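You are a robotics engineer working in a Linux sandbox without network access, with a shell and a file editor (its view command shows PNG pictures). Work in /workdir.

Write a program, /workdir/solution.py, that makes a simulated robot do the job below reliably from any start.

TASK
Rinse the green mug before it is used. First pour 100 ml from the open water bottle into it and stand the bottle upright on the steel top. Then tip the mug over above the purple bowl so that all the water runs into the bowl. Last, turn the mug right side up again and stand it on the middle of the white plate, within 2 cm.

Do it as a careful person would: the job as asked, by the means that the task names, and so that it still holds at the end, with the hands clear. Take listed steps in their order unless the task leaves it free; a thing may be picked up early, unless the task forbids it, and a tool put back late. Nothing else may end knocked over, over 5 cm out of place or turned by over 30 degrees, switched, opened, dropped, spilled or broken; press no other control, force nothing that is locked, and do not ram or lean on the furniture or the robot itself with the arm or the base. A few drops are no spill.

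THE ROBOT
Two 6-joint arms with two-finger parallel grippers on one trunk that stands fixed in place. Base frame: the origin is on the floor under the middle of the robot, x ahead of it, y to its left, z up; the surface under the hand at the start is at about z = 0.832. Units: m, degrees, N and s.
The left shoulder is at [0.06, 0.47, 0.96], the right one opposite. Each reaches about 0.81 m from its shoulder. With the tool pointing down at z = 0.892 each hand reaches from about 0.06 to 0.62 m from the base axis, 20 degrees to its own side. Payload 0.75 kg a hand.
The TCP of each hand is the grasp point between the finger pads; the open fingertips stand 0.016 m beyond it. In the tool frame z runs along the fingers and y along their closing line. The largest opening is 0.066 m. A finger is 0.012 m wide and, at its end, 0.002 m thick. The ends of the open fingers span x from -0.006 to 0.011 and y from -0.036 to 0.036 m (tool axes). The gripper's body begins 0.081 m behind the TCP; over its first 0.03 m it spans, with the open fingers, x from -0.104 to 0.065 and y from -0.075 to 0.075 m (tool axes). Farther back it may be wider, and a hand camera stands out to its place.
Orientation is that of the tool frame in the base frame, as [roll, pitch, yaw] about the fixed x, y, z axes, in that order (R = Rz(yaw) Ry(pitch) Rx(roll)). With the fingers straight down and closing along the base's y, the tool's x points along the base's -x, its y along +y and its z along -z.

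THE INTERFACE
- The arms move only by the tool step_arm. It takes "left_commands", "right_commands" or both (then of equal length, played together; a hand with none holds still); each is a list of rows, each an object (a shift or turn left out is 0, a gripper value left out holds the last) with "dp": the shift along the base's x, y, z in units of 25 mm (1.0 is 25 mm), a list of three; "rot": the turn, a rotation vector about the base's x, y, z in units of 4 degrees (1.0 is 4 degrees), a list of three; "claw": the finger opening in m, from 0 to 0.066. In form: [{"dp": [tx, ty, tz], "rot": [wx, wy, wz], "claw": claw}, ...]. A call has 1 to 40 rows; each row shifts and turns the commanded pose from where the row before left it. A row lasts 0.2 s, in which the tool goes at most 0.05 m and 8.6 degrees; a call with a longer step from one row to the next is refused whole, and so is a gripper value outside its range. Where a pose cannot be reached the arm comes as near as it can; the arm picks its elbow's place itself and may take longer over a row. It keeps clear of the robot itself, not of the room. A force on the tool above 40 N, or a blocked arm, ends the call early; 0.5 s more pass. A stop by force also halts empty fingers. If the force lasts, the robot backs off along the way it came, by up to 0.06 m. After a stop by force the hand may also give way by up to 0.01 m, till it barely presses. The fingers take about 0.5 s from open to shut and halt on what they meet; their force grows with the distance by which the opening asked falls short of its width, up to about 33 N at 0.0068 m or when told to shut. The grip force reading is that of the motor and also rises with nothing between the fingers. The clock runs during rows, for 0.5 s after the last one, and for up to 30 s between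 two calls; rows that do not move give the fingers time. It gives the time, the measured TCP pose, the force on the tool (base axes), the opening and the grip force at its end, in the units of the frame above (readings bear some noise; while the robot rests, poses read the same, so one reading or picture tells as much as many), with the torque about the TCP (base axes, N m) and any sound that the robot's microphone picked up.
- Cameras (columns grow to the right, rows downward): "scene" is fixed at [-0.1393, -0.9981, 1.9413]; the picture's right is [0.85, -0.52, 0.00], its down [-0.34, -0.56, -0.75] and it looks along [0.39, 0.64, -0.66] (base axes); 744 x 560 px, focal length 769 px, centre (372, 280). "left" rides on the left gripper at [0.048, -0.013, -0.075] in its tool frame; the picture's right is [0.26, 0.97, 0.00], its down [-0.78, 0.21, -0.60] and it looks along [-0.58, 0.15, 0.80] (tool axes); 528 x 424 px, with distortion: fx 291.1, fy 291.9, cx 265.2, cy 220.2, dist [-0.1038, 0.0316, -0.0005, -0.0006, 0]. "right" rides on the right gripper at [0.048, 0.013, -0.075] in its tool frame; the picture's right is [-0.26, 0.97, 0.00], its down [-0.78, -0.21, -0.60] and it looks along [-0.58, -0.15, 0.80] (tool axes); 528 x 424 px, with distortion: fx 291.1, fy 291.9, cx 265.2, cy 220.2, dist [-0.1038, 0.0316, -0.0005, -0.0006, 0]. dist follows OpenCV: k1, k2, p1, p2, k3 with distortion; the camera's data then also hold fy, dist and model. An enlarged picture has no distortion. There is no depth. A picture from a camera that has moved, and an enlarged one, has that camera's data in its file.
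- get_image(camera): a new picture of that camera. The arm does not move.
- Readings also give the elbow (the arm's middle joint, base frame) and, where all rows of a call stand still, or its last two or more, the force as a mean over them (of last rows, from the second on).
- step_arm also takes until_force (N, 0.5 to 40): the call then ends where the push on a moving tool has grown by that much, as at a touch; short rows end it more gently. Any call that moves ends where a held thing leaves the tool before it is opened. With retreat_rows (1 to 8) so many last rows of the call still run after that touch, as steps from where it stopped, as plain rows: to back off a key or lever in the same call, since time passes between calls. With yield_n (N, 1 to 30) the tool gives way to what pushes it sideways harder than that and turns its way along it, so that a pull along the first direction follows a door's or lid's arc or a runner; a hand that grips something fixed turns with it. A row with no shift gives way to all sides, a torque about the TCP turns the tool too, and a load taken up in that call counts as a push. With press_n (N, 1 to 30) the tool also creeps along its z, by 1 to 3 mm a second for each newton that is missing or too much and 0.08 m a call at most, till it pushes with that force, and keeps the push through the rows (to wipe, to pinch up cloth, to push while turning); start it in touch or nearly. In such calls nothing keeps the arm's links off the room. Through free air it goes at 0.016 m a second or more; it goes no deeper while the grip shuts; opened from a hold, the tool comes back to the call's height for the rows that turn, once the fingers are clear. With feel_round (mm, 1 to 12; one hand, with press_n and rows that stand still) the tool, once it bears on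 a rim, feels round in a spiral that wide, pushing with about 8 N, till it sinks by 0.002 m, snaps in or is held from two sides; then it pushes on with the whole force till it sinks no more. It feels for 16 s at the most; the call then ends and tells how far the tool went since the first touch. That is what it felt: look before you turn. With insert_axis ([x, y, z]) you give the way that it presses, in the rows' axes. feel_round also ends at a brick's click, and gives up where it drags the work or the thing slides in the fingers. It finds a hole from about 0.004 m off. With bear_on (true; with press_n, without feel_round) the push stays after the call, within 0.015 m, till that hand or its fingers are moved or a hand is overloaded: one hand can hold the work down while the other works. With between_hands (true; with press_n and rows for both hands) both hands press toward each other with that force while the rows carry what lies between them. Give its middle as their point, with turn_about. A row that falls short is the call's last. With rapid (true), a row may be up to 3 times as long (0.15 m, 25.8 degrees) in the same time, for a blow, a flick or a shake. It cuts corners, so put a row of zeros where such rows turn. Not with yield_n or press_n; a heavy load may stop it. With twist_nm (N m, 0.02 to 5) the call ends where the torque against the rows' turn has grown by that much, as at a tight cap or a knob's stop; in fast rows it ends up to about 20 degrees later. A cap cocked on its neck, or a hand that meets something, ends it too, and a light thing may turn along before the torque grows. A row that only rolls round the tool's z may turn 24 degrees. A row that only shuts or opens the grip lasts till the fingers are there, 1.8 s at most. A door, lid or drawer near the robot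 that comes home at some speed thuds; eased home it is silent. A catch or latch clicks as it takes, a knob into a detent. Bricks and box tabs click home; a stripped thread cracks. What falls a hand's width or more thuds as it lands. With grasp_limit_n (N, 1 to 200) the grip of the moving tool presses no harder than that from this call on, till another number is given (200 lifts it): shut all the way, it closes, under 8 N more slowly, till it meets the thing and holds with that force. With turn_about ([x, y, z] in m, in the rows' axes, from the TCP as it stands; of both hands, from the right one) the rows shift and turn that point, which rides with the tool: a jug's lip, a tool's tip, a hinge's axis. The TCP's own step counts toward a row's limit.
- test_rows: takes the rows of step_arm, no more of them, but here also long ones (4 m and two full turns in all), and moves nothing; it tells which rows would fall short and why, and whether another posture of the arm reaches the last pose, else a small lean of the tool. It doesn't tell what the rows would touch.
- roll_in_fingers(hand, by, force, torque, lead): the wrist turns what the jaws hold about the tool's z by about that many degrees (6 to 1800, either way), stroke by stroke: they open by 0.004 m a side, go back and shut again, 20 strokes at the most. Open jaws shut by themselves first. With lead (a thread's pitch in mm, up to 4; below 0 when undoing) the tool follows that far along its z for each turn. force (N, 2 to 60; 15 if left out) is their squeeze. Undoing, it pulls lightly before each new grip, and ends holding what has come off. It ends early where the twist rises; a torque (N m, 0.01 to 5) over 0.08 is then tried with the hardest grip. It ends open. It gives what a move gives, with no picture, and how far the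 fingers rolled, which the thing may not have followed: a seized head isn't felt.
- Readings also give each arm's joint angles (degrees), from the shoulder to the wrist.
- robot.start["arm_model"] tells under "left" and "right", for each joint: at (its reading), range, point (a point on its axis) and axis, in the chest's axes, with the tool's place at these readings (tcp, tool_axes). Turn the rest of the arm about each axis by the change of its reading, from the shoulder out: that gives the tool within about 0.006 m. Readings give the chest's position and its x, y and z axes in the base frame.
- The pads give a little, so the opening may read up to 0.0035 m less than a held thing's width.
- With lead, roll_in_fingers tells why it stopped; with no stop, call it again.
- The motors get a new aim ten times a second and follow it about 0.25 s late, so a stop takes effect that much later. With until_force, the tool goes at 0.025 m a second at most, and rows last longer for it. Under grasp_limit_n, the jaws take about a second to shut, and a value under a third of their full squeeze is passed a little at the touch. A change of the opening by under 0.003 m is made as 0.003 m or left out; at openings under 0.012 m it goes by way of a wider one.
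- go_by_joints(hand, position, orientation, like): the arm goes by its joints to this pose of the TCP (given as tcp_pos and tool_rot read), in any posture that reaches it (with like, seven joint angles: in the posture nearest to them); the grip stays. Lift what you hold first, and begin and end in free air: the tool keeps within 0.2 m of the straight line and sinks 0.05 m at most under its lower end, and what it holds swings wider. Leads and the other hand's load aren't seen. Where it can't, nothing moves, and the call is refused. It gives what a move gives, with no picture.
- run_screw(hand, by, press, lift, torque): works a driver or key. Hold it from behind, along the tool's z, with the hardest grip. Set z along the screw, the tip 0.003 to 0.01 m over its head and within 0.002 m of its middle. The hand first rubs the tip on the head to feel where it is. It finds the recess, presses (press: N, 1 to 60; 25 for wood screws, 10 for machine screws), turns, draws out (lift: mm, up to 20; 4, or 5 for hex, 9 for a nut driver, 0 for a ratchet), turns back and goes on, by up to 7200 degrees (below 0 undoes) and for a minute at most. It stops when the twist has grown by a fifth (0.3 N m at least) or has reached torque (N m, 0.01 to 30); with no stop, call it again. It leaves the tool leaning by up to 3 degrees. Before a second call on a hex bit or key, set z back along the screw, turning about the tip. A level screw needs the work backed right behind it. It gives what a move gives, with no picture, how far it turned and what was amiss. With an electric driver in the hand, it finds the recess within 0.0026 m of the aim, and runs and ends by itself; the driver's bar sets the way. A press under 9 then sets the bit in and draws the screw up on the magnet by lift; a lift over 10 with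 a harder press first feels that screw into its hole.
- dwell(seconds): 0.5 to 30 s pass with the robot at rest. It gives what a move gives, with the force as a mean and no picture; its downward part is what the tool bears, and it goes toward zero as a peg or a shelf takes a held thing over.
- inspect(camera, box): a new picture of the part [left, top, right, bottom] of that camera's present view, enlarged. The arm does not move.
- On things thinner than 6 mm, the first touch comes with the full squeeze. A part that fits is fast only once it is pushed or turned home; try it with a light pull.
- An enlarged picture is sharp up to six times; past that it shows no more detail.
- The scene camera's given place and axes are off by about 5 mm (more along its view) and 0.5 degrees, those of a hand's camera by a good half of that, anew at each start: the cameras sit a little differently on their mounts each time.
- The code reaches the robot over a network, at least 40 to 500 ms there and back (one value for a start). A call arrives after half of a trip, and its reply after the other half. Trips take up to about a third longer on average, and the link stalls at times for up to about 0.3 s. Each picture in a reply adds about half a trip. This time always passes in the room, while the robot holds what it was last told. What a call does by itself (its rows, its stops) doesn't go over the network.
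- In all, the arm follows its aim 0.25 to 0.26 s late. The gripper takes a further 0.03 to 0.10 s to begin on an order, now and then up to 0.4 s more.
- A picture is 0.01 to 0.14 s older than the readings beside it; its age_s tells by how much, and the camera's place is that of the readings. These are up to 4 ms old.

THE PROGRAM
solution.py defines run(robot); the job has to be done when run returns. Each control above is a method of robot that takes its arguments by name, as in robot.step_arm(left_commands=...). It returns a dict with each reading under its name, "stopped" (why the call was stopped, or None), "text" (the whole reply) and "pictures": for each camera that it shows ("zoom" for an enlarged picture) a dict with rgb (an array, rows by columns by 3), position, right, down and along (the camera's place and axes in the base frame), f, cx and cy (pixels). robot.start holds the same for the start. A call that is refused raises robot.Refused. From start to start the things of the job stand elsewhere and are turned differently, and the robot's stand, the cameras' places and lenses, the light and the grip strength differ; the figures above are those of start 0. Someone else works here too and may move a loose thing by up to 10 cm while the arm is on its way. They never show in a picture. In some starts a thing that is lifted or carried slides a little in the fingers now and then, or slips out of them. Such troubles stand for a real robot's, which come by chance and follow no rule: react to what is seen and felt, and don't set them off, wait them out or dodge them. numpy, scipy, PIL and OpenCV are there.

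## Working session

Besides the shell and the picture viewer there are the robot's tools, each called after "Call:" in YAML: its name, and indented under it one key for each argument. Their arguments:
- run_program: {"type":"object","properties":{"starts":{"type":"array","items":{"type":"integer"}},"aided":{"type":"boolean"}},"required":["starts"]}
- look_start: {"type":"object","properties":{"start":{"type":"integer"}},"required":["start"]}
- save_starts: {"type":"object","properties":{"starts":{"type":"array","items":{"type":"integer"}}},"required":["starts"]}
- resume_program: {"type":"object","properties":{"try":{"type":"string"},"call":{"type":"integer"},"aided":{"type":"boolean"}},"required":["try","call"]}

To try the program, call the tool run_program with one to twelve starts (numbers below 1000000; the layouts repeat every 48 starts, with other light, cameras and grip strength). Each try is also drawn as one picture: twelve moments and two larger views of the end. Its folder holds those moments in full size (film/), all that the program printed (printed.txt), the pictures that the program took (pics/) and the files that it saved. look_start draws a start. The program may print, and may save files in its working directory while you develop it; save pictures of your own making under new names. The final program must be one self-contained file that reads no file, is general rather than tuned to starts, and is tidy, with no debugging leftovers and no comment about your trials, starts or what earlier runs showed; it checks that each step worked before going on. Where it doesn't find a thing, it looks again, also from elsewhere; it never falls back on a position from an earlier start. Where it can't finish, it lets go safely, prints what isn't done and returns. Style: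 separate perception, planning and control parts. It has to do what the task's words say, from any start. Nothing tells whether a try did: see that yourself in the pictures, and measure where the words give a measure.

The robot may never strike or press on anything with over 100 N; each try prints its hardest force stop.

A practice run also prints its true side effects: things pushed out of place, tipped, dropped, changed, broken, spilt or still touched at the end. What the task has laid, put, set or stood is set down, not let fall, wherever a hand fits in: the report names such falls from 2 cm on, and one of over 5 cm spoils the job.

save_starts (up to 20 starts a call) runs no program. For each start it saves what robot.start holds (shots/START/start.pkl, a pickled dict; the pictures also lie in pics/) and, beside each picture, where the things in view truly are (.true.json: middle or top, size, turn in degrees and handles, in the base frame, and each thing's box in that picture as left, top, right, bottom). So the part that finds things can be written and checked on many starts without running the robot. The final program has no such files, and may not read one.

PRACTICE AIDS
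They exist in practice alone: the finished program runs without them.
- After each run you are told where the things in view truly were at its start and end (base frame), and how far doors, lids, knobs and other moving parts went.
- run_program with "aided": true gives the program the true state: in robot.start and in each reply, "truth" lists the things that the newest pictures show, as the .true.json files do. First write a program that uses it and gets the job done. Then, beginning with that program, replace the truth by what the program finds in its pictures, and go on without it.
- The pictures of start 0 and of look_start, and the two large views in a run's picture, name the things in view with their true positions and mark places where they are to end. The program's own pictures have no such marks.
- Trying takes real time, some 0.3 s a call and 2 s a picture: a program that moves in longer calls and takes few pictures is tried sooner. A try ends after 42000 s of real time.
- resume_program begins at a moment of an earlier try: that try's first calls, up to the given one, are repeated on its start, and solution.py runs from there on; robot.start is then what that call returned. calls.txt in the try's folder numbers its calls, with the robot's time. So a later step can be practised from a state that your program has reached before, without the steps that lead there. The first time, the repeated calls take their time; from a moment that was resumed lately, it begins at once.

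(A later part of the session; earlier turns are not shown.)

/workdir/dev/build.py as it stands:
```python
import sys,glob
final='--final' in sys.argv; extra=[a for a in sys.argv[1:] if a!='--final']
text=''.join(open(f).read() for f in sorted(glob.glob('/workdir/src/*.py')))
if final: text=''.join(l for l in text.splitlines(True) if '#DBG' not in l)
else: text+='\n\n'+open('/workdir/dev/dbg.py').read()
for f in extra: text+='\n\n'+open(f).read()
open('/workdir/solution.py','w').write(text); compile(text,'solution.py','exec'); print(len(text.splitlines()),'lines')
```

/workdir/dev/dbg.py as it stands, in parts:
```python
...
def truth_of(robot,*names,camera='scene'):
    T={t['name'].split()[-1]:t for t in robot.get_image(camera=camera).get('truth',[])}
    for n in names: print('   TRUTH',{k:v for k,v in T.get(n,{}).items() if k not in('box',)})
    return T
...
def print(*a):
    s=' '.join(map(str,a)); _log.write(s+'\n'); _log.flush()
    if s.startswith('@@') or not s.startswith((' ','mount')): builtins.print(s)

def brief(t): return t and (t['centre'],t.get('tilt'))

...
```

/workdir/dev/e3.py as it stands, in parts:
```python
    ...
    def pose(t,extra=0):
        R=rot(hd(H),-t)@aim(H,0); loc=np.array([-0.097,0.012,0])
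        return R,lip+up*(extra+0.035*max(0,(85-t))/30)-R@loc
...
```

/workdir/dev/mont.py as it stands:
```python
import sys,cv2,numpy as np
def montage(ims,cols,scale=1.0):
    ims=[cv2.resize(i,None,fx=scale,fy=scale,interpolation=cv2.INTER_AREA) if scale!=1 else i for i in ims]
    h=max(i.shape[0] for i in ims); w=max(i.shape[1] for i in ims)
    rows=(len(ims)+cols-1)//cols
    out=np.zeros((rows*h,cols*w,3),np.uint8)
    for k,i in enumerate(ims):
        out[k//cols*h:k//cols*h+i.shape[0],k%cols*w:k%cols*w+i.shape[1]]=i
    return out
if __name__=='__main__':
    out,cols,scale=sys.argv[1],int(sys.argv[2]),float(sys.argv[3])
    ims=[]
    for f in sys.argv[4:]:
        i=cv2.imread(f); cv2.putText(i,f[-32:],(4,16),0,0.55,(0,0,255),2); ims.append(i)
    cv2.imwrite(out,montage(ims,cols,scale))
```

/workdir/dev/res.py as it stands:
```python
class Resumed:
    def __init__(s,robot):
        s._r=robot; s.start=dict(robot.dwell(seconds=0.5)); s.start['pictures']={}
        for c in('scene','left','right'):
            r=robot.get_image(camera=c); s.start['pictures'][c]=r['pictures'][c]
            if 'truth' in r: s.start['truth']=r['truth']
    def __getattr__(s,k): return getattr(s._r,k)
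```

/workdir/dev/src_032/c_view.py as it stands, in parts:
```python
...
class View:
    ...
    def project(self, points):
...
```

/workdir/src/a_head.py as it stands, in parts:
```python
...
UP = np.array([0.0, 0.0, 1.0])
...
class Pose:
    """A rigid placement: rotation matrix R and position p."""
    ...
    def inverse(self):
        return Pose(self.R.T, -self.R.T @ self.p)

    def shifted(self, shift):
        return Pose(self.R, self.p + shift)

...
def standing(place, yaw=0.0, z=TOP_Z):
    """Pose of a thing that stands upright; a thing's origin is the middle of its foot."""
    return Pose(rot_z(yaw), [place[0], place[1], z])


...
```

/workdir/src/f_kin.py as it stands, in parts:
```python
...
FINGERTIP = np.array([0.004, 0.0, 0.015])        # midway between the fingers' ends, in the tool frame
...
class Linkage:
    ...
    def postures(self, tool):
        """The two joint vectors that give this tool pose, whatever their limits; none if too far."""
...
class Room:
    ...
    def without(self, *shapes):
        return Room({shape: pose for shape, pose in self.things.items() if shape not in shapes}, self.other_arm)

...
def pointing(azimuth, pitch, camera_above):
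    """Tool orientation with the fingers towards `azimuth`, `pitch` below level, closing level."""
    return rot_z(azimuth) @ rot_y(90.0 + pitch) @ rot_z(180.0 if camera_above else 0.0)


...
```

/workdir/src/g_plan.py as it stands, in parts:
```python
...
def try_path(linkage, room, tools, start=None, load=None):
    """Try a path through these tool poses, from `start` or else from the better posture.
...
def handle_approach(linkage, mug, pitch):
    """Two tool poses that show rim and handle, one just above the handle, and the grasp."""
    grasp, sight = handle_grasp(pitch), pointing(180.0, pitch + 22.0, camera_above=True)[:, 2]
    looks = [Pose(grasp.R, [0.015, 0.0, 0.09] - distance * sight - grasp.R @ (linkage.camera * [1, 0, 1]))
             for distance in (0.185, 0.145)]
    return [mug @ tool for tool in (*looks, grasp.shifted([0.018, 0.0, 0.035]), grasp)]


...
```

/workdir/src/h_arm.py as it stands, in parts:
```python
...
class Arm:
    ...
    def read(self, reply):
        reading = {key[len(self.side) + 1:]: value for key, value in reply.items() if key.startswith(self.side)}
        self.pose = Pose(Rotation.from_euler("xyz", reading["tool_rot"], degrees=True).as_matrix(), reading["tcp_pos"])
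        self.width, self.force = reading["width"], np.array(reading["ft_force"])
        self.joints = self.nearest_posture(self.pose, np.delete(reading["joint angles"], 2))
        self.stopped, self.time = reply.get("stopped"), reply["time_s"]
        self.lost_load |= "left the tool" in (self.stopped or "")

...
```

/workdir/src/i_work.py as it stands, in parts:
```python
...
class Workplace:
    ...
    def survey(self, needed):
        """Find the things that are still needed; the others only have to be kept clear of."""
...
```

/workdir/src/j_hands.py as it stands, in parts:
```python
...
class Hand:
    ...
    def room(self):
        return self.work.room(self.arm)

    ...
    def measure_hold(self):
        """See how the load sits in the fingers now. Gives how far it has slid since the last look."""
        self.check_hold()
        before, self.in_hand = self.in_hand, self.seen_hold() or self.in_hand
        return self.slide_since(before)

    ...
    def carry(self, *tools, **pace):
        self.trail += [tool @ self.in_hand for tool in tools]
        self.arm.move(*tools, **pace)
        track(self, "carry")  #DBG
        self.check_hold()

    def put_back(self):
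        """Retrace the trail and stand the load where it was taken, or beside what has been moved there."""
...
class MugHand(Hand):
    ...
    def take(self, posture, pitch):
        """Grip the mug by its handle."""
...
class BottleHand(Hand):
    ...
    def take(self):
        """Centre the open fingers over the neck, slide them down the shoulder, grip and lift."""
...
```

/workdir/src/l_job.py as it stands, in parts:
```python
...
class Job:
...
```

Call:
resume_program:
  try: "045_start15"
  call: 207
  aided: true

```text
start 15: the program ran to its end; ended at 211 s after 32 calls; force stops 0; side effects: mug tipped; mug is still touched; picture: runs/047_start15/film.png
truly, at the start (base frame, m): sparkling water bottle middle [0.3, -0.323, 0.938], turned 135.0 degrees; mug middle [0.298, 0.231, 0.879], turned -90.0 degrees; steel draining top top [0.54, -0.01, 0.832], turned -90.0 degrees; purple mixing bowl middle [0.692, 0.181, 0.879], turned 26.0 degrees; dinner plate middle [0.37, 0.004, 0.844], turned -90.0 degrees; lid middle [0.48, -0.25, 0.838], turned -90.0 degrees
truly, at the end (base frame, m): sparkling water bottle middle [0.304, -0.324, 0.938], turned 146.0 degrees; mug middle [0.322, -0.007, 0.978], turned 157.0 degrees; steel draining top top [0.54, -0.01, 0.832], turned -90.0 degrees; purple mixing bowl middle [0.692, 0.181, 0.879], turned 26.0 degrees; dinner plate middle [0.37, 0.004, 0.844], turned -90.0 degrees; lid middle [0.48, -0.25, 0.838], turned -90.0 degrees
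@@ 0 186.3 0.9293 0.0088 ([0.341, -0.014, 0.917], 1)
@@ 1 190.3 0.9293 0.0088 ([0.341, -0.014, 0.917], 1)
@@ 0 191.9 0.9359 0.0088 ([0.341, -0.014, 0.923], 1)
@@ 1 193.6 0.9489 0.0119 ([0.317, -0.004, 0.907], 55)
@@ 2 195.2 0.9517 0.0116 ([0.318, -0.004, 0.91], 55)
@@ 3 196.8 0.9588 0.0116 ([0.318, -0.004, 0.918], 55)
@@ 4 198.5 0.9663 0.0116 ([0.318, -0.005, 0.925], 55)
@@ 5 200.1 0.974 0.0116 ([0.319, -0.005, 0.933], 55)
@@ 6 202.0 0.9814 0.0116 ([0.319, -0.005, 0.941], 55)
@@ 7 203.6 0.989 0.0116 ([0.32, -0.006, 0.949], 54)
@@ 8 205.2 0.9964 0.0116 ([0.32, -0.006, 0.956], 54)
@@ 9 206.9 1.004 0.0116 ([0.321, -0.006, 0.964], 54)
@@ 10 208.5 1.01 0.0116 ([0.321, -0.006, 0.971], 54)
@@ 11 210.1 1.0175 0.0116 ([0.322, -0.007, 0.978], 54)
@@ time_s: 210.1
left_tcp_pos: [0.3226, 0.0151, 1.0175]
left_tool_rot: [177.1, -47.5, -18.0]
left_ft_force: [1.9, -2.1, -13.8]
left_ft_torque: [-0.29, -0.08, -0.38]
left_width: 0.0116
left_grip_force: 33.3
left_joint angles: [72.5, 14.2, 0.0, 92.1, -47.9, 50.2, -102.8]
left_elbow: [0.0989, 0.3451, 1.2361]
right_tcp_pos: [0.3001, -0.47, 1.1573]
right_tool_rot: [179.9, -0.4, 180.0]
right_ft_force: [0.6, 0.9, 7.7]
right_ft_torque: [-0.1, 0.4, -0.06]
right_width: 0.0656
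right_grip_force: 0.0
right_joint angles: [-0.1, -19.4, 0.0, 91.0, 0.1, 108.8, -0.1]
right_elbow: [0.0172, -0.4699, 1.2631]
left joints allow a turn about the tool's z of: [70.0, -270.0]
chest position: [0.0002, -0.0001, 0.9599]
chest axes: [[1.0, 0.0, 0.0], [0.0, 1.0, 0.0], [0.0, 0.0, 1.0]]
```

```bash
cd /workdir; cat > dev/p9.py <<'EOF'
CASES=[(47.,0.042),(47.,0.042),(55.,0.042),(40.,0.044)]
def run(robot):
    global handle_grasp
    robot=Resumed(robot); job=Job(robot); w=job.work; h=job.mug; arm=h.arm
    w.things={Bottle:standing([.3113,-.3183]),Mug:standing([.3634,-.0124],161,.841),Plate:standing([.3775,.001]),Bowl:standing([.6856,.178])}
    def say(k):
        t=truth_of(robot,camera='left').get('mug')
        print('@@',k,round(arm.time,1),arm.pose.p[2],arm.width,brief(t),t and (arm.pose.inverse()(t['centre'])*1e3).round())
        return t.get('tilt') or 0
    for pitch,up in CASES:
        def handle_grasp(p):
            R = pointing(180.0, p, camera_above=True)
            return Pose(R, [0.039, 0.0, up] - R @ FINGERTIP)
        tr=try_path(h.linkage,h.room().without(Mug),handle_approach(h.linkage,w.things[Mug],pitch)); print('@@ case',pitch,up,tr.ease)
        h.take(tr.postures[0],pitch); say('grip')
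        h.carry(arm.pose.shifted(.03*UP),step=.008); say('3')
        h.carry(arm.pose.shifted(.05*UP),step=.012); tilt=say('8')
        h.carry(arm.pose.shifted(.05*UP),step=.012); tilt=say('13')
        robot.inspect(camera='scene',box=[int(x) for x in np.concatenate([w.scene.first.project(arm.pose.p)+d for d in([-62,-46],[62,46])])])
        h.measure_hold()
        if tilt>30: break
        h.put_back()
EOF
python3 dev/build.py dev/res.py dev/p9.py
```

```text
2031 lines
```

Call:
resume_program:
  try: "045_start15"
  call: 188
  aided: true

```text
start 15: the program ran to its end; ended at 191 s after 36 calls; force stops 0; side effects: mug tipped; mug is still touched; picture: runs/048_start15/film.png
truly, at the start (base frame, m): sparkling water bottle middle [0.3, -0.323, 0.938], turned 135.0 degrees; mug middle [0.298, 0.231, 0.879], turned -90.0 degrees; steel draining top top [0.54, -0.01, 0.832], turned -90.0 degrees; purple mixing bowl middle [0.692, 0.181, 0.879], turned 26.0 degrees; dinner plate middle [0.37, 0.004, 0.844], turned -90.0 degrees; lid middle [0.48, -0.25, 0.838], turned -90.0 degrees
truly, at the end (base frame, m): sparkling water bottle middle [0.304, -0.324, 0.938], turned 146.0 degrees; mug middle [0.312, 0.005, 0.964], turned 158.0 degrees; steel draining top top [0.54, -0.01, 0.832], turned -90.0 degrees; purple mixing bowl middle [0.692, 0.181, 0.879], turned 26.0 degrees; dinner plate middle [0.37, 0.004, 0.844], turned -90.0 degrees; lid middle [0.48, -0.25, 0.838], turned -90.0 degrees
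@@ case 47.0 0.042 1.2842755754175927
@@ grip 182.4 0.8848 0.0088 ([0.337, -0.019, 0.886], 0) [24. 27. 21.]
@@ 3 184.6 0.9093 0.0088 ([0.336, -0.016, 0.898], 16) [16. 26. 29.]
@@ 8 187.0 0.9549 0.0092 ([0.308, 0.004, 0.915], 73) [-28.  18.  29.]
@@ 13 189.5 1.0067 0.0119 ([0.312, 0.005, 0.964], 70) [-27.  16.  34.]
```

```bash
cd /workdir/runs/048_start15; cat log.txt | grep -v '^    end\|handle score' | cut -c1-150 | head -40; ls pics/*.png | tail -12; python3 ../../dev/mont.py /tmp/m101.jpg 4 0.8 $(ls pics/*.png | tail -10 | head -9 | sed -n '2p;4p;6p;9p')
```

```text
mount [0.6231 4.9568 3.0047] 0.7262180431469066
mount [-1.5038 -2.5012  0.7217] 0.9068294215846706
@@ case 47.0 0.042 1.2842755754175927
  sight left mug 0 0.63 0.99 fit [ 0.3479 -0.0009  0.8345] 4.2 0.97 0.2
  handle [ 0.3503 -0.0032  0.8328] 160.1 [-1.7  2.9  0. ] 0.8 [0.1 0.1 0.3 0.3 0.3 0.2]
  stage 0 off [-1.7745 14.1636  0.525 ] 3.6
    settled left [0.2 0.4 1. ] 0.4 0 lead [-0.  -0.2  0.3 -0.6 -0.4  0.6]
  sight left mug 0 0.75 0.99 fit [ 0.3527 -0.0007  0.8353] 3.8 0.92 0.2
  handle [ 0.3539 -0.001   0.8345] 159.1 [-0.5  3.1  0. ] 0.82 [0.1 0.1 0.3 0.4 0.4 0.2]
  stage 1 off [ 4.2289 -0.2948  1.1705] 1.7
    settled left [-0.1 -0.2 -0.1] 0.3 0 lead [ 0.2 -0.2  0.1 -0.4 -0.3  0.1]
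  handle [0.3611 0.0002 0.8337] 159.5 [-1.4  2.7  0. ] 0.7 [0.2 0.2 0.5 0.3 0.4 0.2]
  stage 2 off [ 6.4802  2.4599 -1.5047] 0.9
    settled left [ 0.2  0.8 -2.8] 0.5 0 lead [-0.1 -2.4 -0.2 -0.   0.1  0. ]
  handle [0.3603 0.0027 0.8358] 159.7 [-0.3  3.4  0. ] 0.78 [0.2 0.1 0.4 0.2 0.3 0.2]
  stage 2 off [-0.1581 -0.4804  6.1009] 1.3
    settled left [-0.1 -0.7  0.5] 0.3 0 lead [-0.  -2.3 -1.   0.2  0.6 -0.4]
  handle [0.3585 0.0022 0.8352] 159.7 [-0.2  3.5  0. ] 0.77 [0.2 0.1 0.4 0.2 0.3 0.2]
  stage 2 off [-1.2925  0.2639 -0.8343] 0.3
    settled left [0.4 0.2 1.9] 0.4 0 lead [-0.  -0.1 -0.8 -0.5 -0.2  0.2]
  handle [ 0.3631 -0.0019  0.8349] 159.5 [-1.7  2.8  0. ] 0.63 [0.3 0.3 0.7 0.6 0.5 0.4]
  stage 3 off [ 3.5469 -2.864  -3.262 ] 1.7
    settled left [-0.8 -0.3 -1.5] 0.2 0 lead [-0.2 -0.3 -0.  -0.2 -0.2 -0.1]
  handle [ 0.3643 -0.002   0.8353] 159.5 [-1.8  2.7  0. ] 0.64 [0.3 0.3 0.7 0.6 0.5 0.4]
  stage 3 off [1.9301 0.3964 1.7572] 0.4
  gripped 0.0088
    track mug grip 182 err [-12. -26.   3.] tilt 0 3 z 0.886 w 0.0088
@@ grip 182.4 0.8848 0.0088 ([0.337, -0.019, 0.886], 0) [24. 27. 21.]
    track mug carry 185 err [-13. -24.  -9.] tilt 16 4 z 0.898 w 0.0088
@@ 3 184.6 0.9093 0.0088 ([0.336, -0.016, 0.898], 16) [16. 26. 29.]
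    track mug carry 187 err [-51.  -3. -37.] tilt 81 3 z 0.915 w 0.0092
@@ 8 187.0 0.9549 0.0092 ([0.308, 0.004, 0.915], 73) [-28.  18.  29.]
    track mug carry 190 err [-37.  -5. -40.] tilt 70 3 z 0.964 w 0.0119
@@ 13 189.5 1.0067 0.0119 ([0.312, 0.005, 0.964], 70) [-27.  16.  34.]
  held [0.19, 0.21, 0.26, 0.24, 0.38, 0.31, 0.31, 0.31, 0.2, 0.38] 0.31 [-0.3  7.9 -1.5] [11.3  0.2 -4.9]
pics/237_zoom.png
pics/239_zoom.png
pics/241_left.png
pics/242_left.png
pics/244_left.png
pics/245_left.png
pics/248_left.png
pics/249_left.png
pics/251_left.png
pics/252_left.png
pics/253_zoom.png
pics/254_zoom.png
```

View /tmp/m101.jpg

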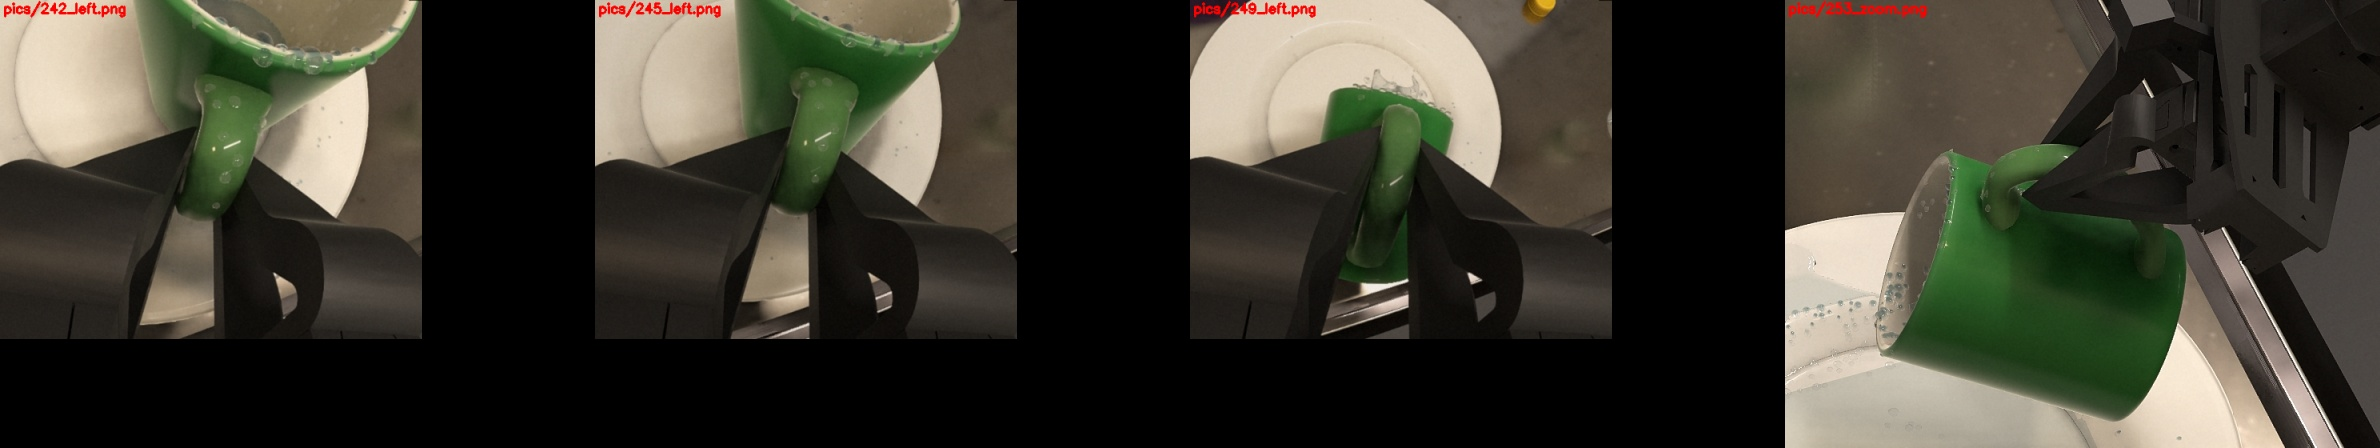

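```bash
cd /workdir; cp dev/p9.py dev/p10.py; cat > dev/p9.py <<'EOF'
def run(robot):
    robot=Resumed(robot); job=Job(robot); w=job.work; h=job.mug; arm=h.arm
    def say(k):
        t=truth_of(robot,camera='left').get('mug')
        print('@@',k,round(arm.time,1),arm.pose.p[2],arm.width,brief(t),arm.stopped)
    robot.inspect(camera='scene',box=[int(x) for x in np.concatenate([w.scene.first.project(arm.pose.p)+d for d in([-62,-46],[62,46])])])
    for k in range(3):
        arm.read(robot.step_arm(left_commands=[{'dp':[0,0,-.4]}]*(4+(k>0)))); say('down')
        arm.read(robot.step_arm(left_commands=[{'dp':[0,0,.8+.2*(k>0)]}]*2)); say('up')
    for k in range(2):
        arm.read(robot.step_arm(left_commands=[{'dp':[.8,0,0]}]*2)); say('x')
        arm.read(robot.step_arm(left_commands=[{'dp':[-.8,0,0]}]*2)); say('x')
    for k in range(8):
        r=robot.step_arm(left_commands=[{'dp':[0,0,.12]}]); arm.read(r); say((k,r['left_grip_force']))
EOF
python3 dev/build.py dev/res.py dev/p9.py; cd runs; python3 ../dev/mont.py /tmp/m102.jpg 5 0.6 $(for d in 044_start3 045_start15 045_start16 045_start17 045_start18; do ls $d/d*_held.jpg | head -1; done)  $(for d in 044_start3 045_start15 045_start16 045_start17 045_start18; do ls $d/d*_held.jpg | sed -n '5p;$p' | head -1; done)
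```

```text
2023 lines
```

Call:
resume_program:
  try: "045_start15"
  call: 207
  aided: true

```text
start 15: the program ran to its end; ended at 209 s after 41 calls; force stops 0; side effects: mug tipped; mug is still touched; picture: runs/049_start15/film.png
truly, at the start (base frame, m): sparkling water bottle middle [0.3, -0.323, 0.938], turned 135.0 degrees; mug middle [0.298, 0.231, 0.879], turned -90.0 degrees; steel draining top top [0.54, -0.01, 0.832], turned -90.0 degrees; purple mixing bowl middle [0.692, 0.181, 0.879], turned 26.0 degrees; dinner plate middle [0.37, 0.004, 0.844], turned -90.0 degrees; lid middle [0.48, -0.25, 0.838], turned -90.0 degrees
truly, at the end (base frame, m): sparkling water bottle middle [0.304, -0.324, 0.938], turned 146.0 degrees; mug middle [0.315, -0.003, 0.905], turned 151.0 degrees; steel draining top top [0.54, -0.01, 0.832], turned -90.0 degrees; purple mixing bowl middle [0.692, 0.181, 0.879], turned 26.0 degrees; dinner plate middle [0.37, 0.004, 0.844], turned -90.0 degrees; lid middle [0.48, -0.25, 0.838], turned -90.0 degrees
@@ down 184.4 0.9158 0.0088 ([0.341, -0.018, 0.903], 2) None
@@ up 185.9 0.9287 0.0088 ([0.341, -0.014, 0.916], 0) None
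@@ down 187.9 0.9072 0.0088 ([0.34, -0.017, 0.894], 2) None
@@ up 189.3 0.9289 0.0088 ([0.341, -0.015, 0.916], 0) None
@@ down 191.3 0.9071 0.0088 ([0.341, -0.018, 0.894], 2) None
@@ up 192.8 0.9288 0.0088 ([0.341, -0.014, 0.916], 1) None
@@ x 194.2 0.948 0.0119 ([0.36, -0.003, 0.907], 51) None
@@ x 195.6 0.944 0.0116 ([0.336, -0.006, 0.906], 39) None
@@ x 197.1 0.9531 0.0136 ([0.35, -0.002, 0.904], 72) None
@@ x 198.5 0.9533 0.0136 ([0.318, -0.006, 0.904], 72) None
@@ (0, 32.6) 199.8 0.9534 0.0136 ([0.318, -0.006, 0.904], 71) None
@@ (1, 33.3) 201.2 0.9538 0.0136 ([0.317, -0.005, 0.904], 71) None
@@ (2, 33.4) 202.4 0.9539 0.0136 ([0.317, -0.005, 0.905], 70) None
@@ (3, 32.9) 203.6 0.954 0.0136 ([0.316, -0.004, 0.905], 70) None
@@ (4, 33.1) 204.8 0.9541 0.0139 ([0.316, -0.004, 0.905], 69) None
@@ (5, 33.5) 206.1 0.9542 0.0139 ([0.316, -0.004, 0.905], 69) None
@@ (6, 32.9) 207.3 0.9544 0.0136 ([0.316, -0.003, 0.905], 69) None
@@ (7, 33.5) 208.7 0.9553 0.0136 ([0.315, -0.003, 0.905], 69) None
```

View /tmp/m102.jpg

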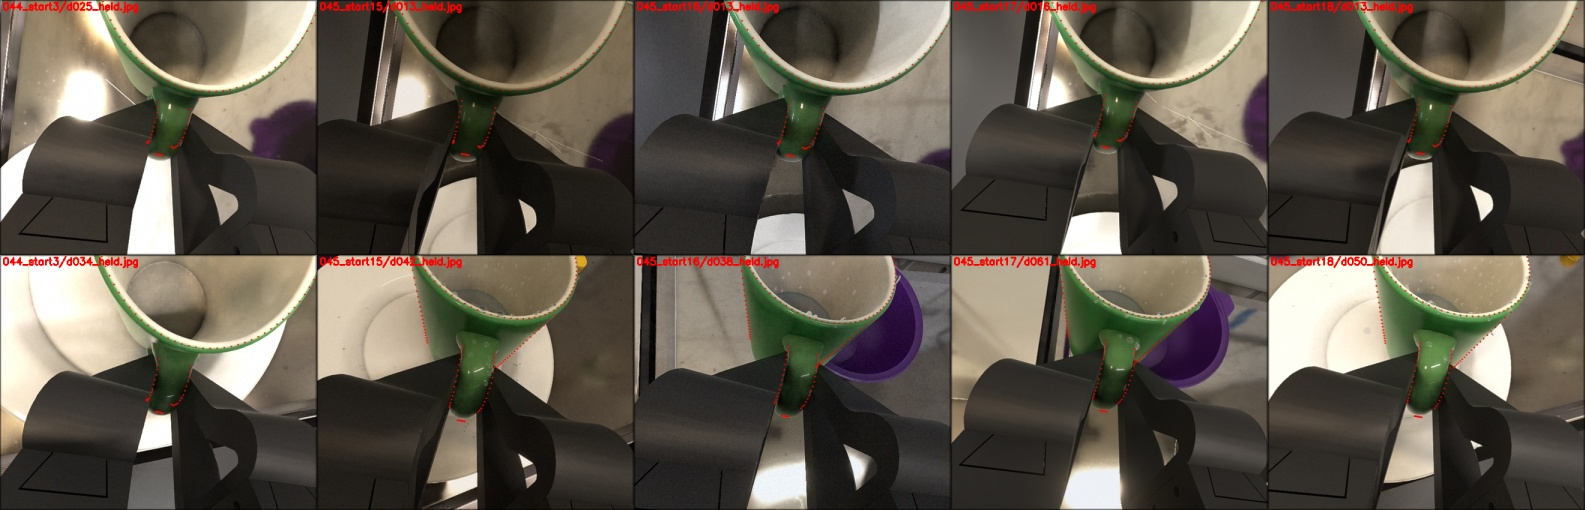

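```bash
cd /workdir/runs; ls 049_start15/pics/*.png | head; ls 045_start16/d0[3-5]* 045_start18/d0[45]* | tr '\n' ' '; python3 ../dev/mont.py /tmp/m103.jpg 3 0.9 049_start15/pics/241_zoom.png 045_start16/d040_mug.jpg 045_start18/d054_mug.jpg
```

```text
049_start15/pics/237_zoom.png
049_start15/pics/239_scene.png
049_start15/pics/240_left.png
049_start15/pics/241_right.png
049_start15/pics/242_zoom.png
049_start15/pics/244_left.png
049_start15/pics/246_left.png
049_start15/pics/248_left.png
049_start15/pics/250_left.png
049_start15/pics/252_left.png
045_start16/d030_handle.jpg 045_start16/d031_handle.jpg 045_start16/d032_handle.jpg 045_start16/d033_held.jpg 045_start16/d034_bowl.jpg 045_start16/d035_held.jpg 045_start16/d036_bowl.jpg 045_start16/d037_mug.jpg 045_start16/d038_held.jpg 045_start16/d039_held.jpg 045_start16/d040_plate.jpg 045_start16/d041_held.jpg 045_start16/d042_plate.jpg 045_start16/d043_mug.jpg 045_start16/d044_held.jpg 045_start16/d045_plate.jpg 045_start16/d046_mug.jpg 045_start16/d047_held.jpg 045_start16/d048_plate.jpg 045_start16/d049_mug.jpg 045_start16/d050_plate.jpg 045_start16/d051_mug.jpg 045_start18/d040_bowl.jpg 045_start18/d041_bowl.jpg 045_start18/d042_bowl.jpg 045_start18/d043_mug.jpg 045_start18/d044_handle.jpg 045_start18/d045_mug.jpg 045_start18/d046_handle.jpg 045_start18/d047_handle.jpg 045_start18/d048_handle.jpg 045_start18/d049_handle.jpg 045_start18/d050_held.jpg 045_start18/d051_bowl.jpg 045_start18/d052_bowl.jpg 045_start18/d053_bowl.jpg 045_start18/d054_held.jpg 045_start18/d055_bowl.jpg 045_start18/d056_mug.jpg 045_start18/d057_held.jpg 045_start18/d058_held.jpg 045_start18/d059_plate.jpg [ WARN:0@0.006] global loadsave.cpp:275 findDecoder imread_('049_start15/pics/241_zoom.png'): can't open/read file: check file path/integrity
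[ WARN:0@0.006] global loadsave.cpp:275 findDecoder imread_('045_start16/d040_mug.jpg'): can't open/read file: check file path/integrity
[ WARN:0@0.006] global loadsave.cpp:275 findDecoder imread_('045_start18/d054_mug.jpg'): can't open/read file: check file path/integrity
Traceback (most recent call last):
  File "/workdir/runs/../dev/mont.py", line 15, in <module>
    cv2.imwrite(out,montage(ims,cols,scale))
                    ~~~~~~~^^^^^^^^^^^^^^^^
  File "/workdir/runs/../dev/mont.py", line 3, in montage
    ims=[cv2.resize(i,None,fx=scale,fy=scale,interpolation=cv2.INTER_AREA) if scale!=1 else i for i in ims]
         ~~~~~~~~~~^^^^^^^^^^^^^^^^^^^^^^^^^^^^^^^^^^^^^^^^^^^^^^^^^^^^^^^
cv2.error: OpenCV(4.12.0) /io/opencv/modules/imgproc/src/resize.cpp:4208: error: (-215:Assertion failed) !ssize.empty() in function 'resize'
```

View /tmp/m103.jpg

```text
The path /tmp/m103.jpg does not exist. Please provide a valid path.
```

```bash
cd /workdir/runs; python3 ../dev/mont.py /tmp/m104.jpg 3 0.85 049_start15/pics/242_zoom.png 045_start16/d037_mug.jpg 045_start18/d056_mug.jpg 045_start16/d043_mug.jpg 045_start15/d018_mug.jpg 049_start15/pics/244_left.png
```

```text
(no output)
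```

View /tmp/m104.jpg

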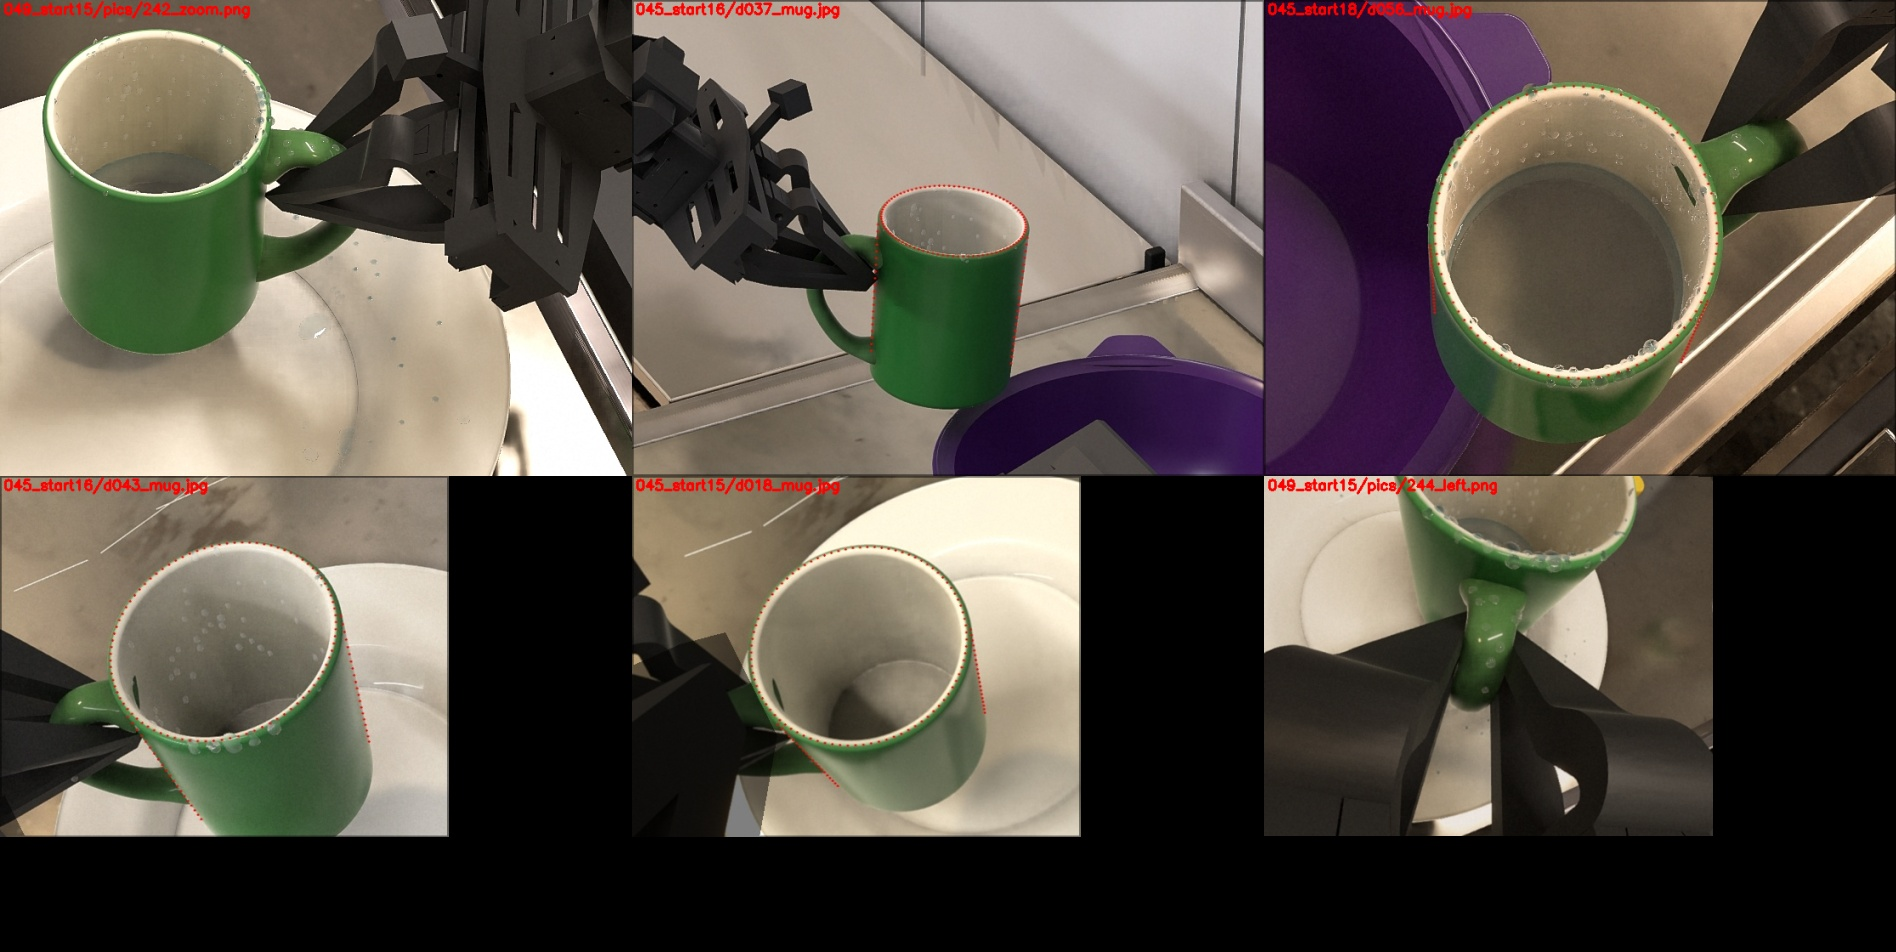

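```bash
cd /workdir; cat > dev/p10.py <<'EOF'
CASES=[(55.,0.036,0.038),(50.,0.036,0.040),(47.,0.036,0.040)]
def run(robot):
    global handle_grasp
    robot=Resumed(robot); job=Job(robot); w=job.work; h=job.mug; arm=h.arm
    w.things={Bottle:standing([.3113,-.3183]),Mug:standing([.3634,-.0124],161,.841),Plate:standing([.3775,.001]),Bowl:standing([.6856,.178])}
    def say(k):
        r=robot.inspect(camera='scene',box=[int(x) for x in np.concatenate([w.scene.first.project(arm.pose.p)+d for d in([-62,-46],[62,46])])])
        cv2.imwrite('s%03d.jpg'%arm.time,r['pictures']['zoom']['rgb'][:,:,::-1])
        t=[t for t in r['truth'] if t['name'].endswith('mug')][0]
        print('@@',k,round(arm.time,1),arm.pose.p[2],arm.width,brief(t),t and (arm.pose.inverse()(t['centre'])*1e3).round())
        return t.get('tilt') or 0
    del robot.start['truth']
    for pitch,out,up in CASES:
        def handle_grasp(p):
            R = pointing(180.0, p, camera_above=True)
            return Pose(R, [out, 0.0, up] - R @ FINGERTIP)
        tr=try_path(h.linkage,h.room().without(Mug),handle_approach(h.linkage,w.things[Mug],pitch)); print('@@ case',pitch,up,tr.ease)
        h.take(tr.postures[0],pitch); say('grip')
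        for dz in (.012,.012,.015,.02,.06):
            h.carry(arm.pose.shifted(dz*UP),step=.008); tilt=say(dz)
        h.measure_hold()
        if tilt>30: break
        h.put_back()
EOF
python3 dev/build.py dev/res.py dev/p10.py
```

```text
2032 lines
```

Call:
resume_program:
  try: "045_start15"
  call: 188
  aided: true

```text
start 15: the program ran to its end; ended at 194 s after 33 calls; force stops 0; side effects: mug tipped; mug is still touched; picture: runs/050_start15/film.png
truly, at the start (base frame, m): sparkling water bottle middle [0.3, -0.323, 0.938], turned 135.0 degrees; mug middle [0.298, 0.231, 0.879], turned -90.0 degrees; steel draining top top [0.54, -0.01, 0.832], turned -90.0 degrees; purple mixing bowl middle [0.692, 0.181, 0.879], turned 26.0 degrees; dinner plate middle [0.37, 0.004, 0.844], turned -90.0 degrees; lid middle [0.48, -0.25, 0.838], turned -90.0 degrees
truly, at the end (base frame, m): sparkling water bottle middle [0.304, -0.324, 0.938], turned 146.0 degrees; mug middle [0.33, -0.007, 0.953], turned 156.0 degrees; steel draining top top [0.54, -0.01, 0.832], turned -90.0 degrees; purple mixing bowl middle [0.692, 0.181, 0.879], turned 26.0 degrees; dinner plate middle [0.37, 0.004, 0.844], turned -90.0 degrees; lid middle [0.48, -0.25, 0.838], turned -90.0 degrees
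@@ case 55.0 0.038 1.26287433995764
@@ grip 184.8 0.8844 0.0099 ([0.346, -0.02, 0.886], 0) [28.  8. 19.]
@@ 0.012 186.2 0.8902 0.0099 ([0.346, -0.018, 0.888], 3) [26.  7. 22.]
@@ 0.012 187.7 0.9027 0.0099 ([0.346, -0.017, 0.894], 11) [22.  6. 27.]
@@ 0.015 189.2 0.9178 0.0099 ([0.344, -0.015, 0.901], 22) [16.  5. 32.]
@@ 0.02 190.8 0.937 0.0102 ([0.338, -0.012, 0.907], 39) [ 3.  3. 39.]
@@ 0.06 193.5 0.9925 0.0102 ([0.33, -0.007, 0.953], 54) [-10.   1.  42.]
```

```bash
cd /workdir/runs/050_start15; python3 ../../dev/mont.py /tmp/m105.jpg 3 0.85 s*.jpg
```

```text
(no output)
```

View /tmp/m105.jpg

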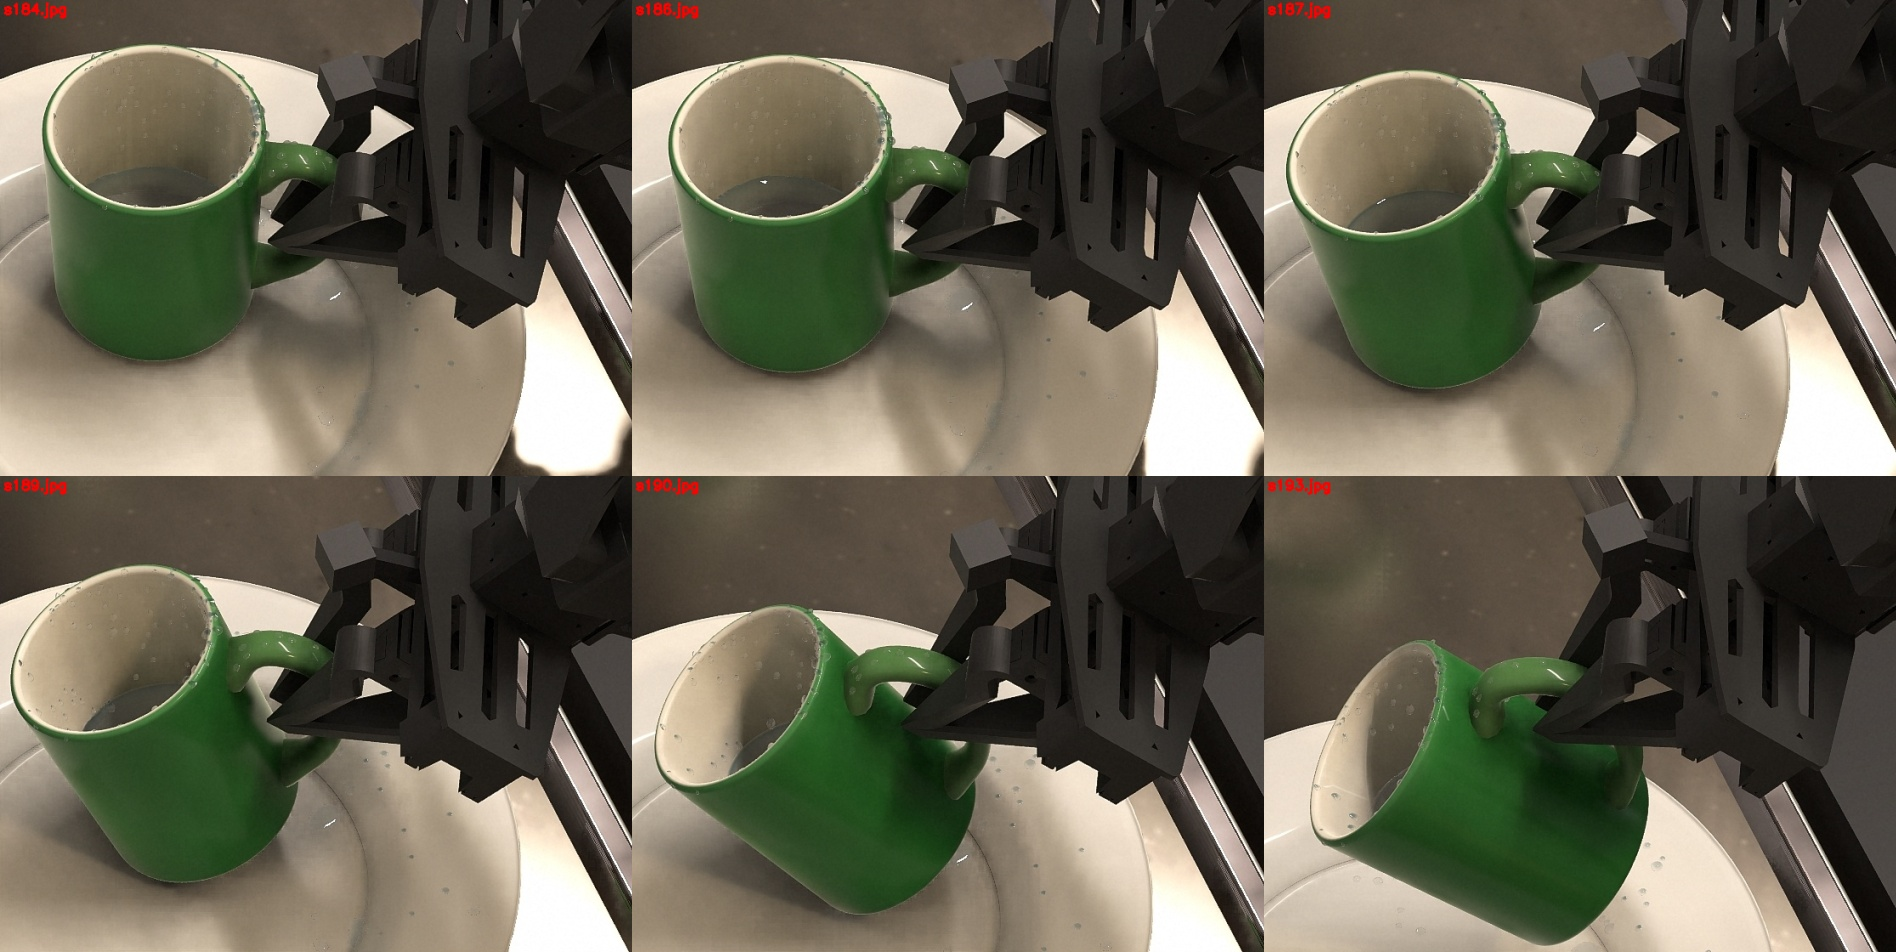

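```bash
cd /workdir/runs/045_start18; grep -n 'go_by_joints\|dwell' calls.txt | tr '\n' ';'; echo; grep -n 'sight scene\|@@\|Trouble\|plan' log.txt | cut -c1-120 | sed -n '12,42p'
```

```text
10:10 7.3 s go_by_joints;14:14 13.3 s go_by_joints;35:35 31.9 s go_by_joints;67:67 64.0 s go_by_joints;76:76 70.4 s go_by_joints;152:152 138.2 s dwell;156:156 145.0 s dwell;183:183 175.1 s go_by_joints;184:184 177.9 s go_by_joints;185:185 179.4 s go_by_joints;192:192 183.7 s go_by_joints;224:224 228.5 s dwell;231:231 240.5 s go_by_joints;262:262 275.3 s go_by_joints;264:264 279.4 s go_by_joints;
39:  sight scene bowl 2 0.34 0.64 fit [0.7049 0.1683 0.8088] 0.2 0.33 1.7
40:    plan look at the plate 1.39
56:@@ stood None 157
57:    plan watch the mug 3.77
58:  sight scene mug 0 0.58 0.64 fit [ 0.3216 -0.0035  0.859 ] 1.0 0.9 1.6
59:  sight scene plate 0 0.89 0.89 fit [0.3256 0.014  0.8365] 0.3 0.91 1.1
60:  sight scene bowl 0 0.91 0.84 fit [0.7052 0.1617 0.7984] 0.4 0.29 1.8
61:  sight scene bowl 1 0.36 0.74 fit [0.6761 0.1358 0.8069] 0.1 0.05 3.6
62:  sight scene bowl 4 0.27 0.64 fit [0.6597 0.1771 0.8083] 0.2 0.03 5.6
63:    plan take the bottle 0.92
76:    plan pour 1.66
135:@@ measured 90.7 0.156 29.65
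137:@@ measured 100.2 0.16 32.18
138:  sight scene plate 0 0.78 0.83 fit [0.3256 0.014  0.8366] 0.3 0.83 1.1
139:  sight scene bowl 0 0.9 0.84 fit [0.7053 0.1604 0.7962] 0.5 0.29 2.1
140:  sight scene bowl 2 0.34 0.64 fit [0.7051 0.1686 0.8097] 0.3 0.33 1.9
141:  sight scene bowl 4 0.27 0.64 fit [0.6598 0.1762 0.8063] 0.2 0.03 5.4
147:  sight scene mug 0 0.58 0.62 fit [ 0.3214 -0.0037  0.8587] 1.0 0.88 1.7
148:  sight scene bowl 0 0.9 0.84 fit [0.705  0.1624 0.7997] 0.3 0.29 1.7
149:  sight scene bowl 1 0.36 0.74 fit [0.6779 0.1385 0.8119] 0.1 0.03 3.2
150:  sight scene bowl 3 0.31 0.65 fit [0.7171 0.1697 0.7931] 0.3 0.14 3.8
151:    plan take the mug 1.03
177:  sight scene bowl 0 0.9 0.83 fit [0.7048 0.1626 0.7994] 0.2 0.31 1.6
178:  sight scene bowl 4 0.27 0.64 fit [0.6594 0.1803 0.8155] 0.1 0.03 5.4
179:  sight scene bowl 2 0.34 0.63 fit [0.7048 0.1684 0.8098] 0.2 0.33 1.8
180:    plan tip the mug over the bowl 1.05
183:  sight scene bowl 0 0.85 0.69 fit [0.7152 0.1752 0.8468] 0.2 0.73 1.2
184:  sight scene mug 0 0.63 0.97 fit [0.6417 0.275  0.993 ] 1.8 0.96 1.1
186:    plan tip the mug over the bowl 1.1
189:@@ tipped 140 
191:  sight scene plate 0 0.86 0.8 fit [0.3253 0.0137 0.8357] 0.4 0.81 1.4
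```

```bash
cd /workdir; grep -n 'sight scene bottle' runs/045_start18/log.txt | head -1; python3 - <<'EOF'
import re
s=open('/workdir/dev/p10.py').read()
s=re.sub(r"    w.things=\{.*\n","    w.survey((Bottle,Mug,Plate)) if w.things.update({Bowl:standing([.7,.17])}) is None else 0; w.things[Mug]=standing(w.things[Mug].p,159,.841)\n",s)
open('/workdir/dev/p10.py','w').write(s)
EOF
python3 dev/build.py dev/res.py dev/p10.py
```

```text
3:  sight scene bottle 0 0.63 0.88 fit [ 0.3225 -0.3658  0.8417] 0.2 0.93 5.6
2032 lines
```

Call:
resume_program:
  try: "045_start18"
  call: 185
  aided: true

```text
start 18: the program crashed; ended at 301 s after 133 calls; force stops 0; side effects: mug is still touched; picture: runs/051_start18/film.png
truly, at the start (base frame, m): sparkling water bottle middle [0.314, -0.373, 0.938], turned 86.0 degrees; mug middle [0.25, 0.227, 0.879], turned -90.0 degrees; steel draining top top [0.54, -0.11, 0.832], turned -90.0 degrees; purple mixing bowl middle [0.698, 0.174, 0.879], turned 170.0 degrees; dinner plate middle [0.32, 0.014, 0.844], turned -86.0 degrees; lid middle [0.48, -0.35, 0.838], turned -90.0 degrees
truly, at the end (base frame, m): sparkling water bottle middle [0.31, -0.368, 0.938], turned 72.0 degrees; mug middle [0.304, -0.006, 0.906], turned 156.0 degrees; steel draining top top [0.54, -0.11, 0.832], turned -90.0 degrees; purple mixing bowl middle [0.698, 0.174, 0.879], turned 170.0 degrees; dinner plate middle [0.32, 0.014, 0.844], turned -86.0 degrees; lid middle [0.48, -0.35, 0.838], turned -90.0 degrees
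@@ case 55.0 0.038 1.068975764477606
@@ grip 198.4 0.8891 0.0085 ([0.299, -0.006, 0.886], 0) [22.  3. 22.]
@@ 0.012 200.0 0.8918 0.0085 ([0.3, -0.005, 0.888], 2) [23.  3. 23.]
@@ 0.012 201.5 0.9021 0.0085 ([0.3, -0.004, 0.898], 2) [23.  3. 23.]
@@ 0.015 203.1 0.9168 0.0085 ([0.3, -0.004, 0.913], 2) [23.  4. 23.]
@@ 0.02 204.9 0.9372 0.0085 ([0.299, -0.004, 0.933], 2) [22.  4. 23.]
@@ 0.06 207.7 0.9978 0.0085 ([0.299, -0.005, 0.994], 2) [23.  5. 23.]
@@ case 50.0 0.04 1.0962411822537863
@@ grip 249.6 0.8939 0.009 ([0.306, -0.005, 0.886], 0) [ 18. -13.  28.]
@@ 0.012 251.2 0.8991 0.0087 ([0.305, -0.003, 0.888], 3) [ 15. -13.  30.]
@@ 0.012 252.8 0.9091 0.0087 ([0.304, -0.002, 0.896], 6) [ 14. -12.  31.]
@@ 0.015 254.3 0.9231 0.0087 ([0.303, -0.001, 0.907], 8) [ 11. -12.  32.]
@@ 0.02 256.1 0.9435 0.009 ([0.295, 0.002, 0.911], 30) [ -7. -11.  39.]
@@ 0.06 258.9 1.0028 0.009 ([0.294, 0.002, 0.969], 30) [ -8. -11.  39.]
Traceback (most recent call last):
  File "solution.py", line 2032, in run
    h.put_back()
    ~~~~~~~~~~^^
  File "solution.py", line 1523, in put_back
    self.lower(self.taken_from.shifted(shift) @ self.in_hand.inverse())
    ~~~~~~~~~~^^^^^^^^^^^^^^^^^^^^^^^^^^^^^^^^^^^^^^^^^^^^^^^^^^^^^^^^^
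  File "solution.py", line 1532, in lower
    raise Trouble(f"the {self.shape.name} met no support")
<run_path>.Trouble: the mug met no support
```

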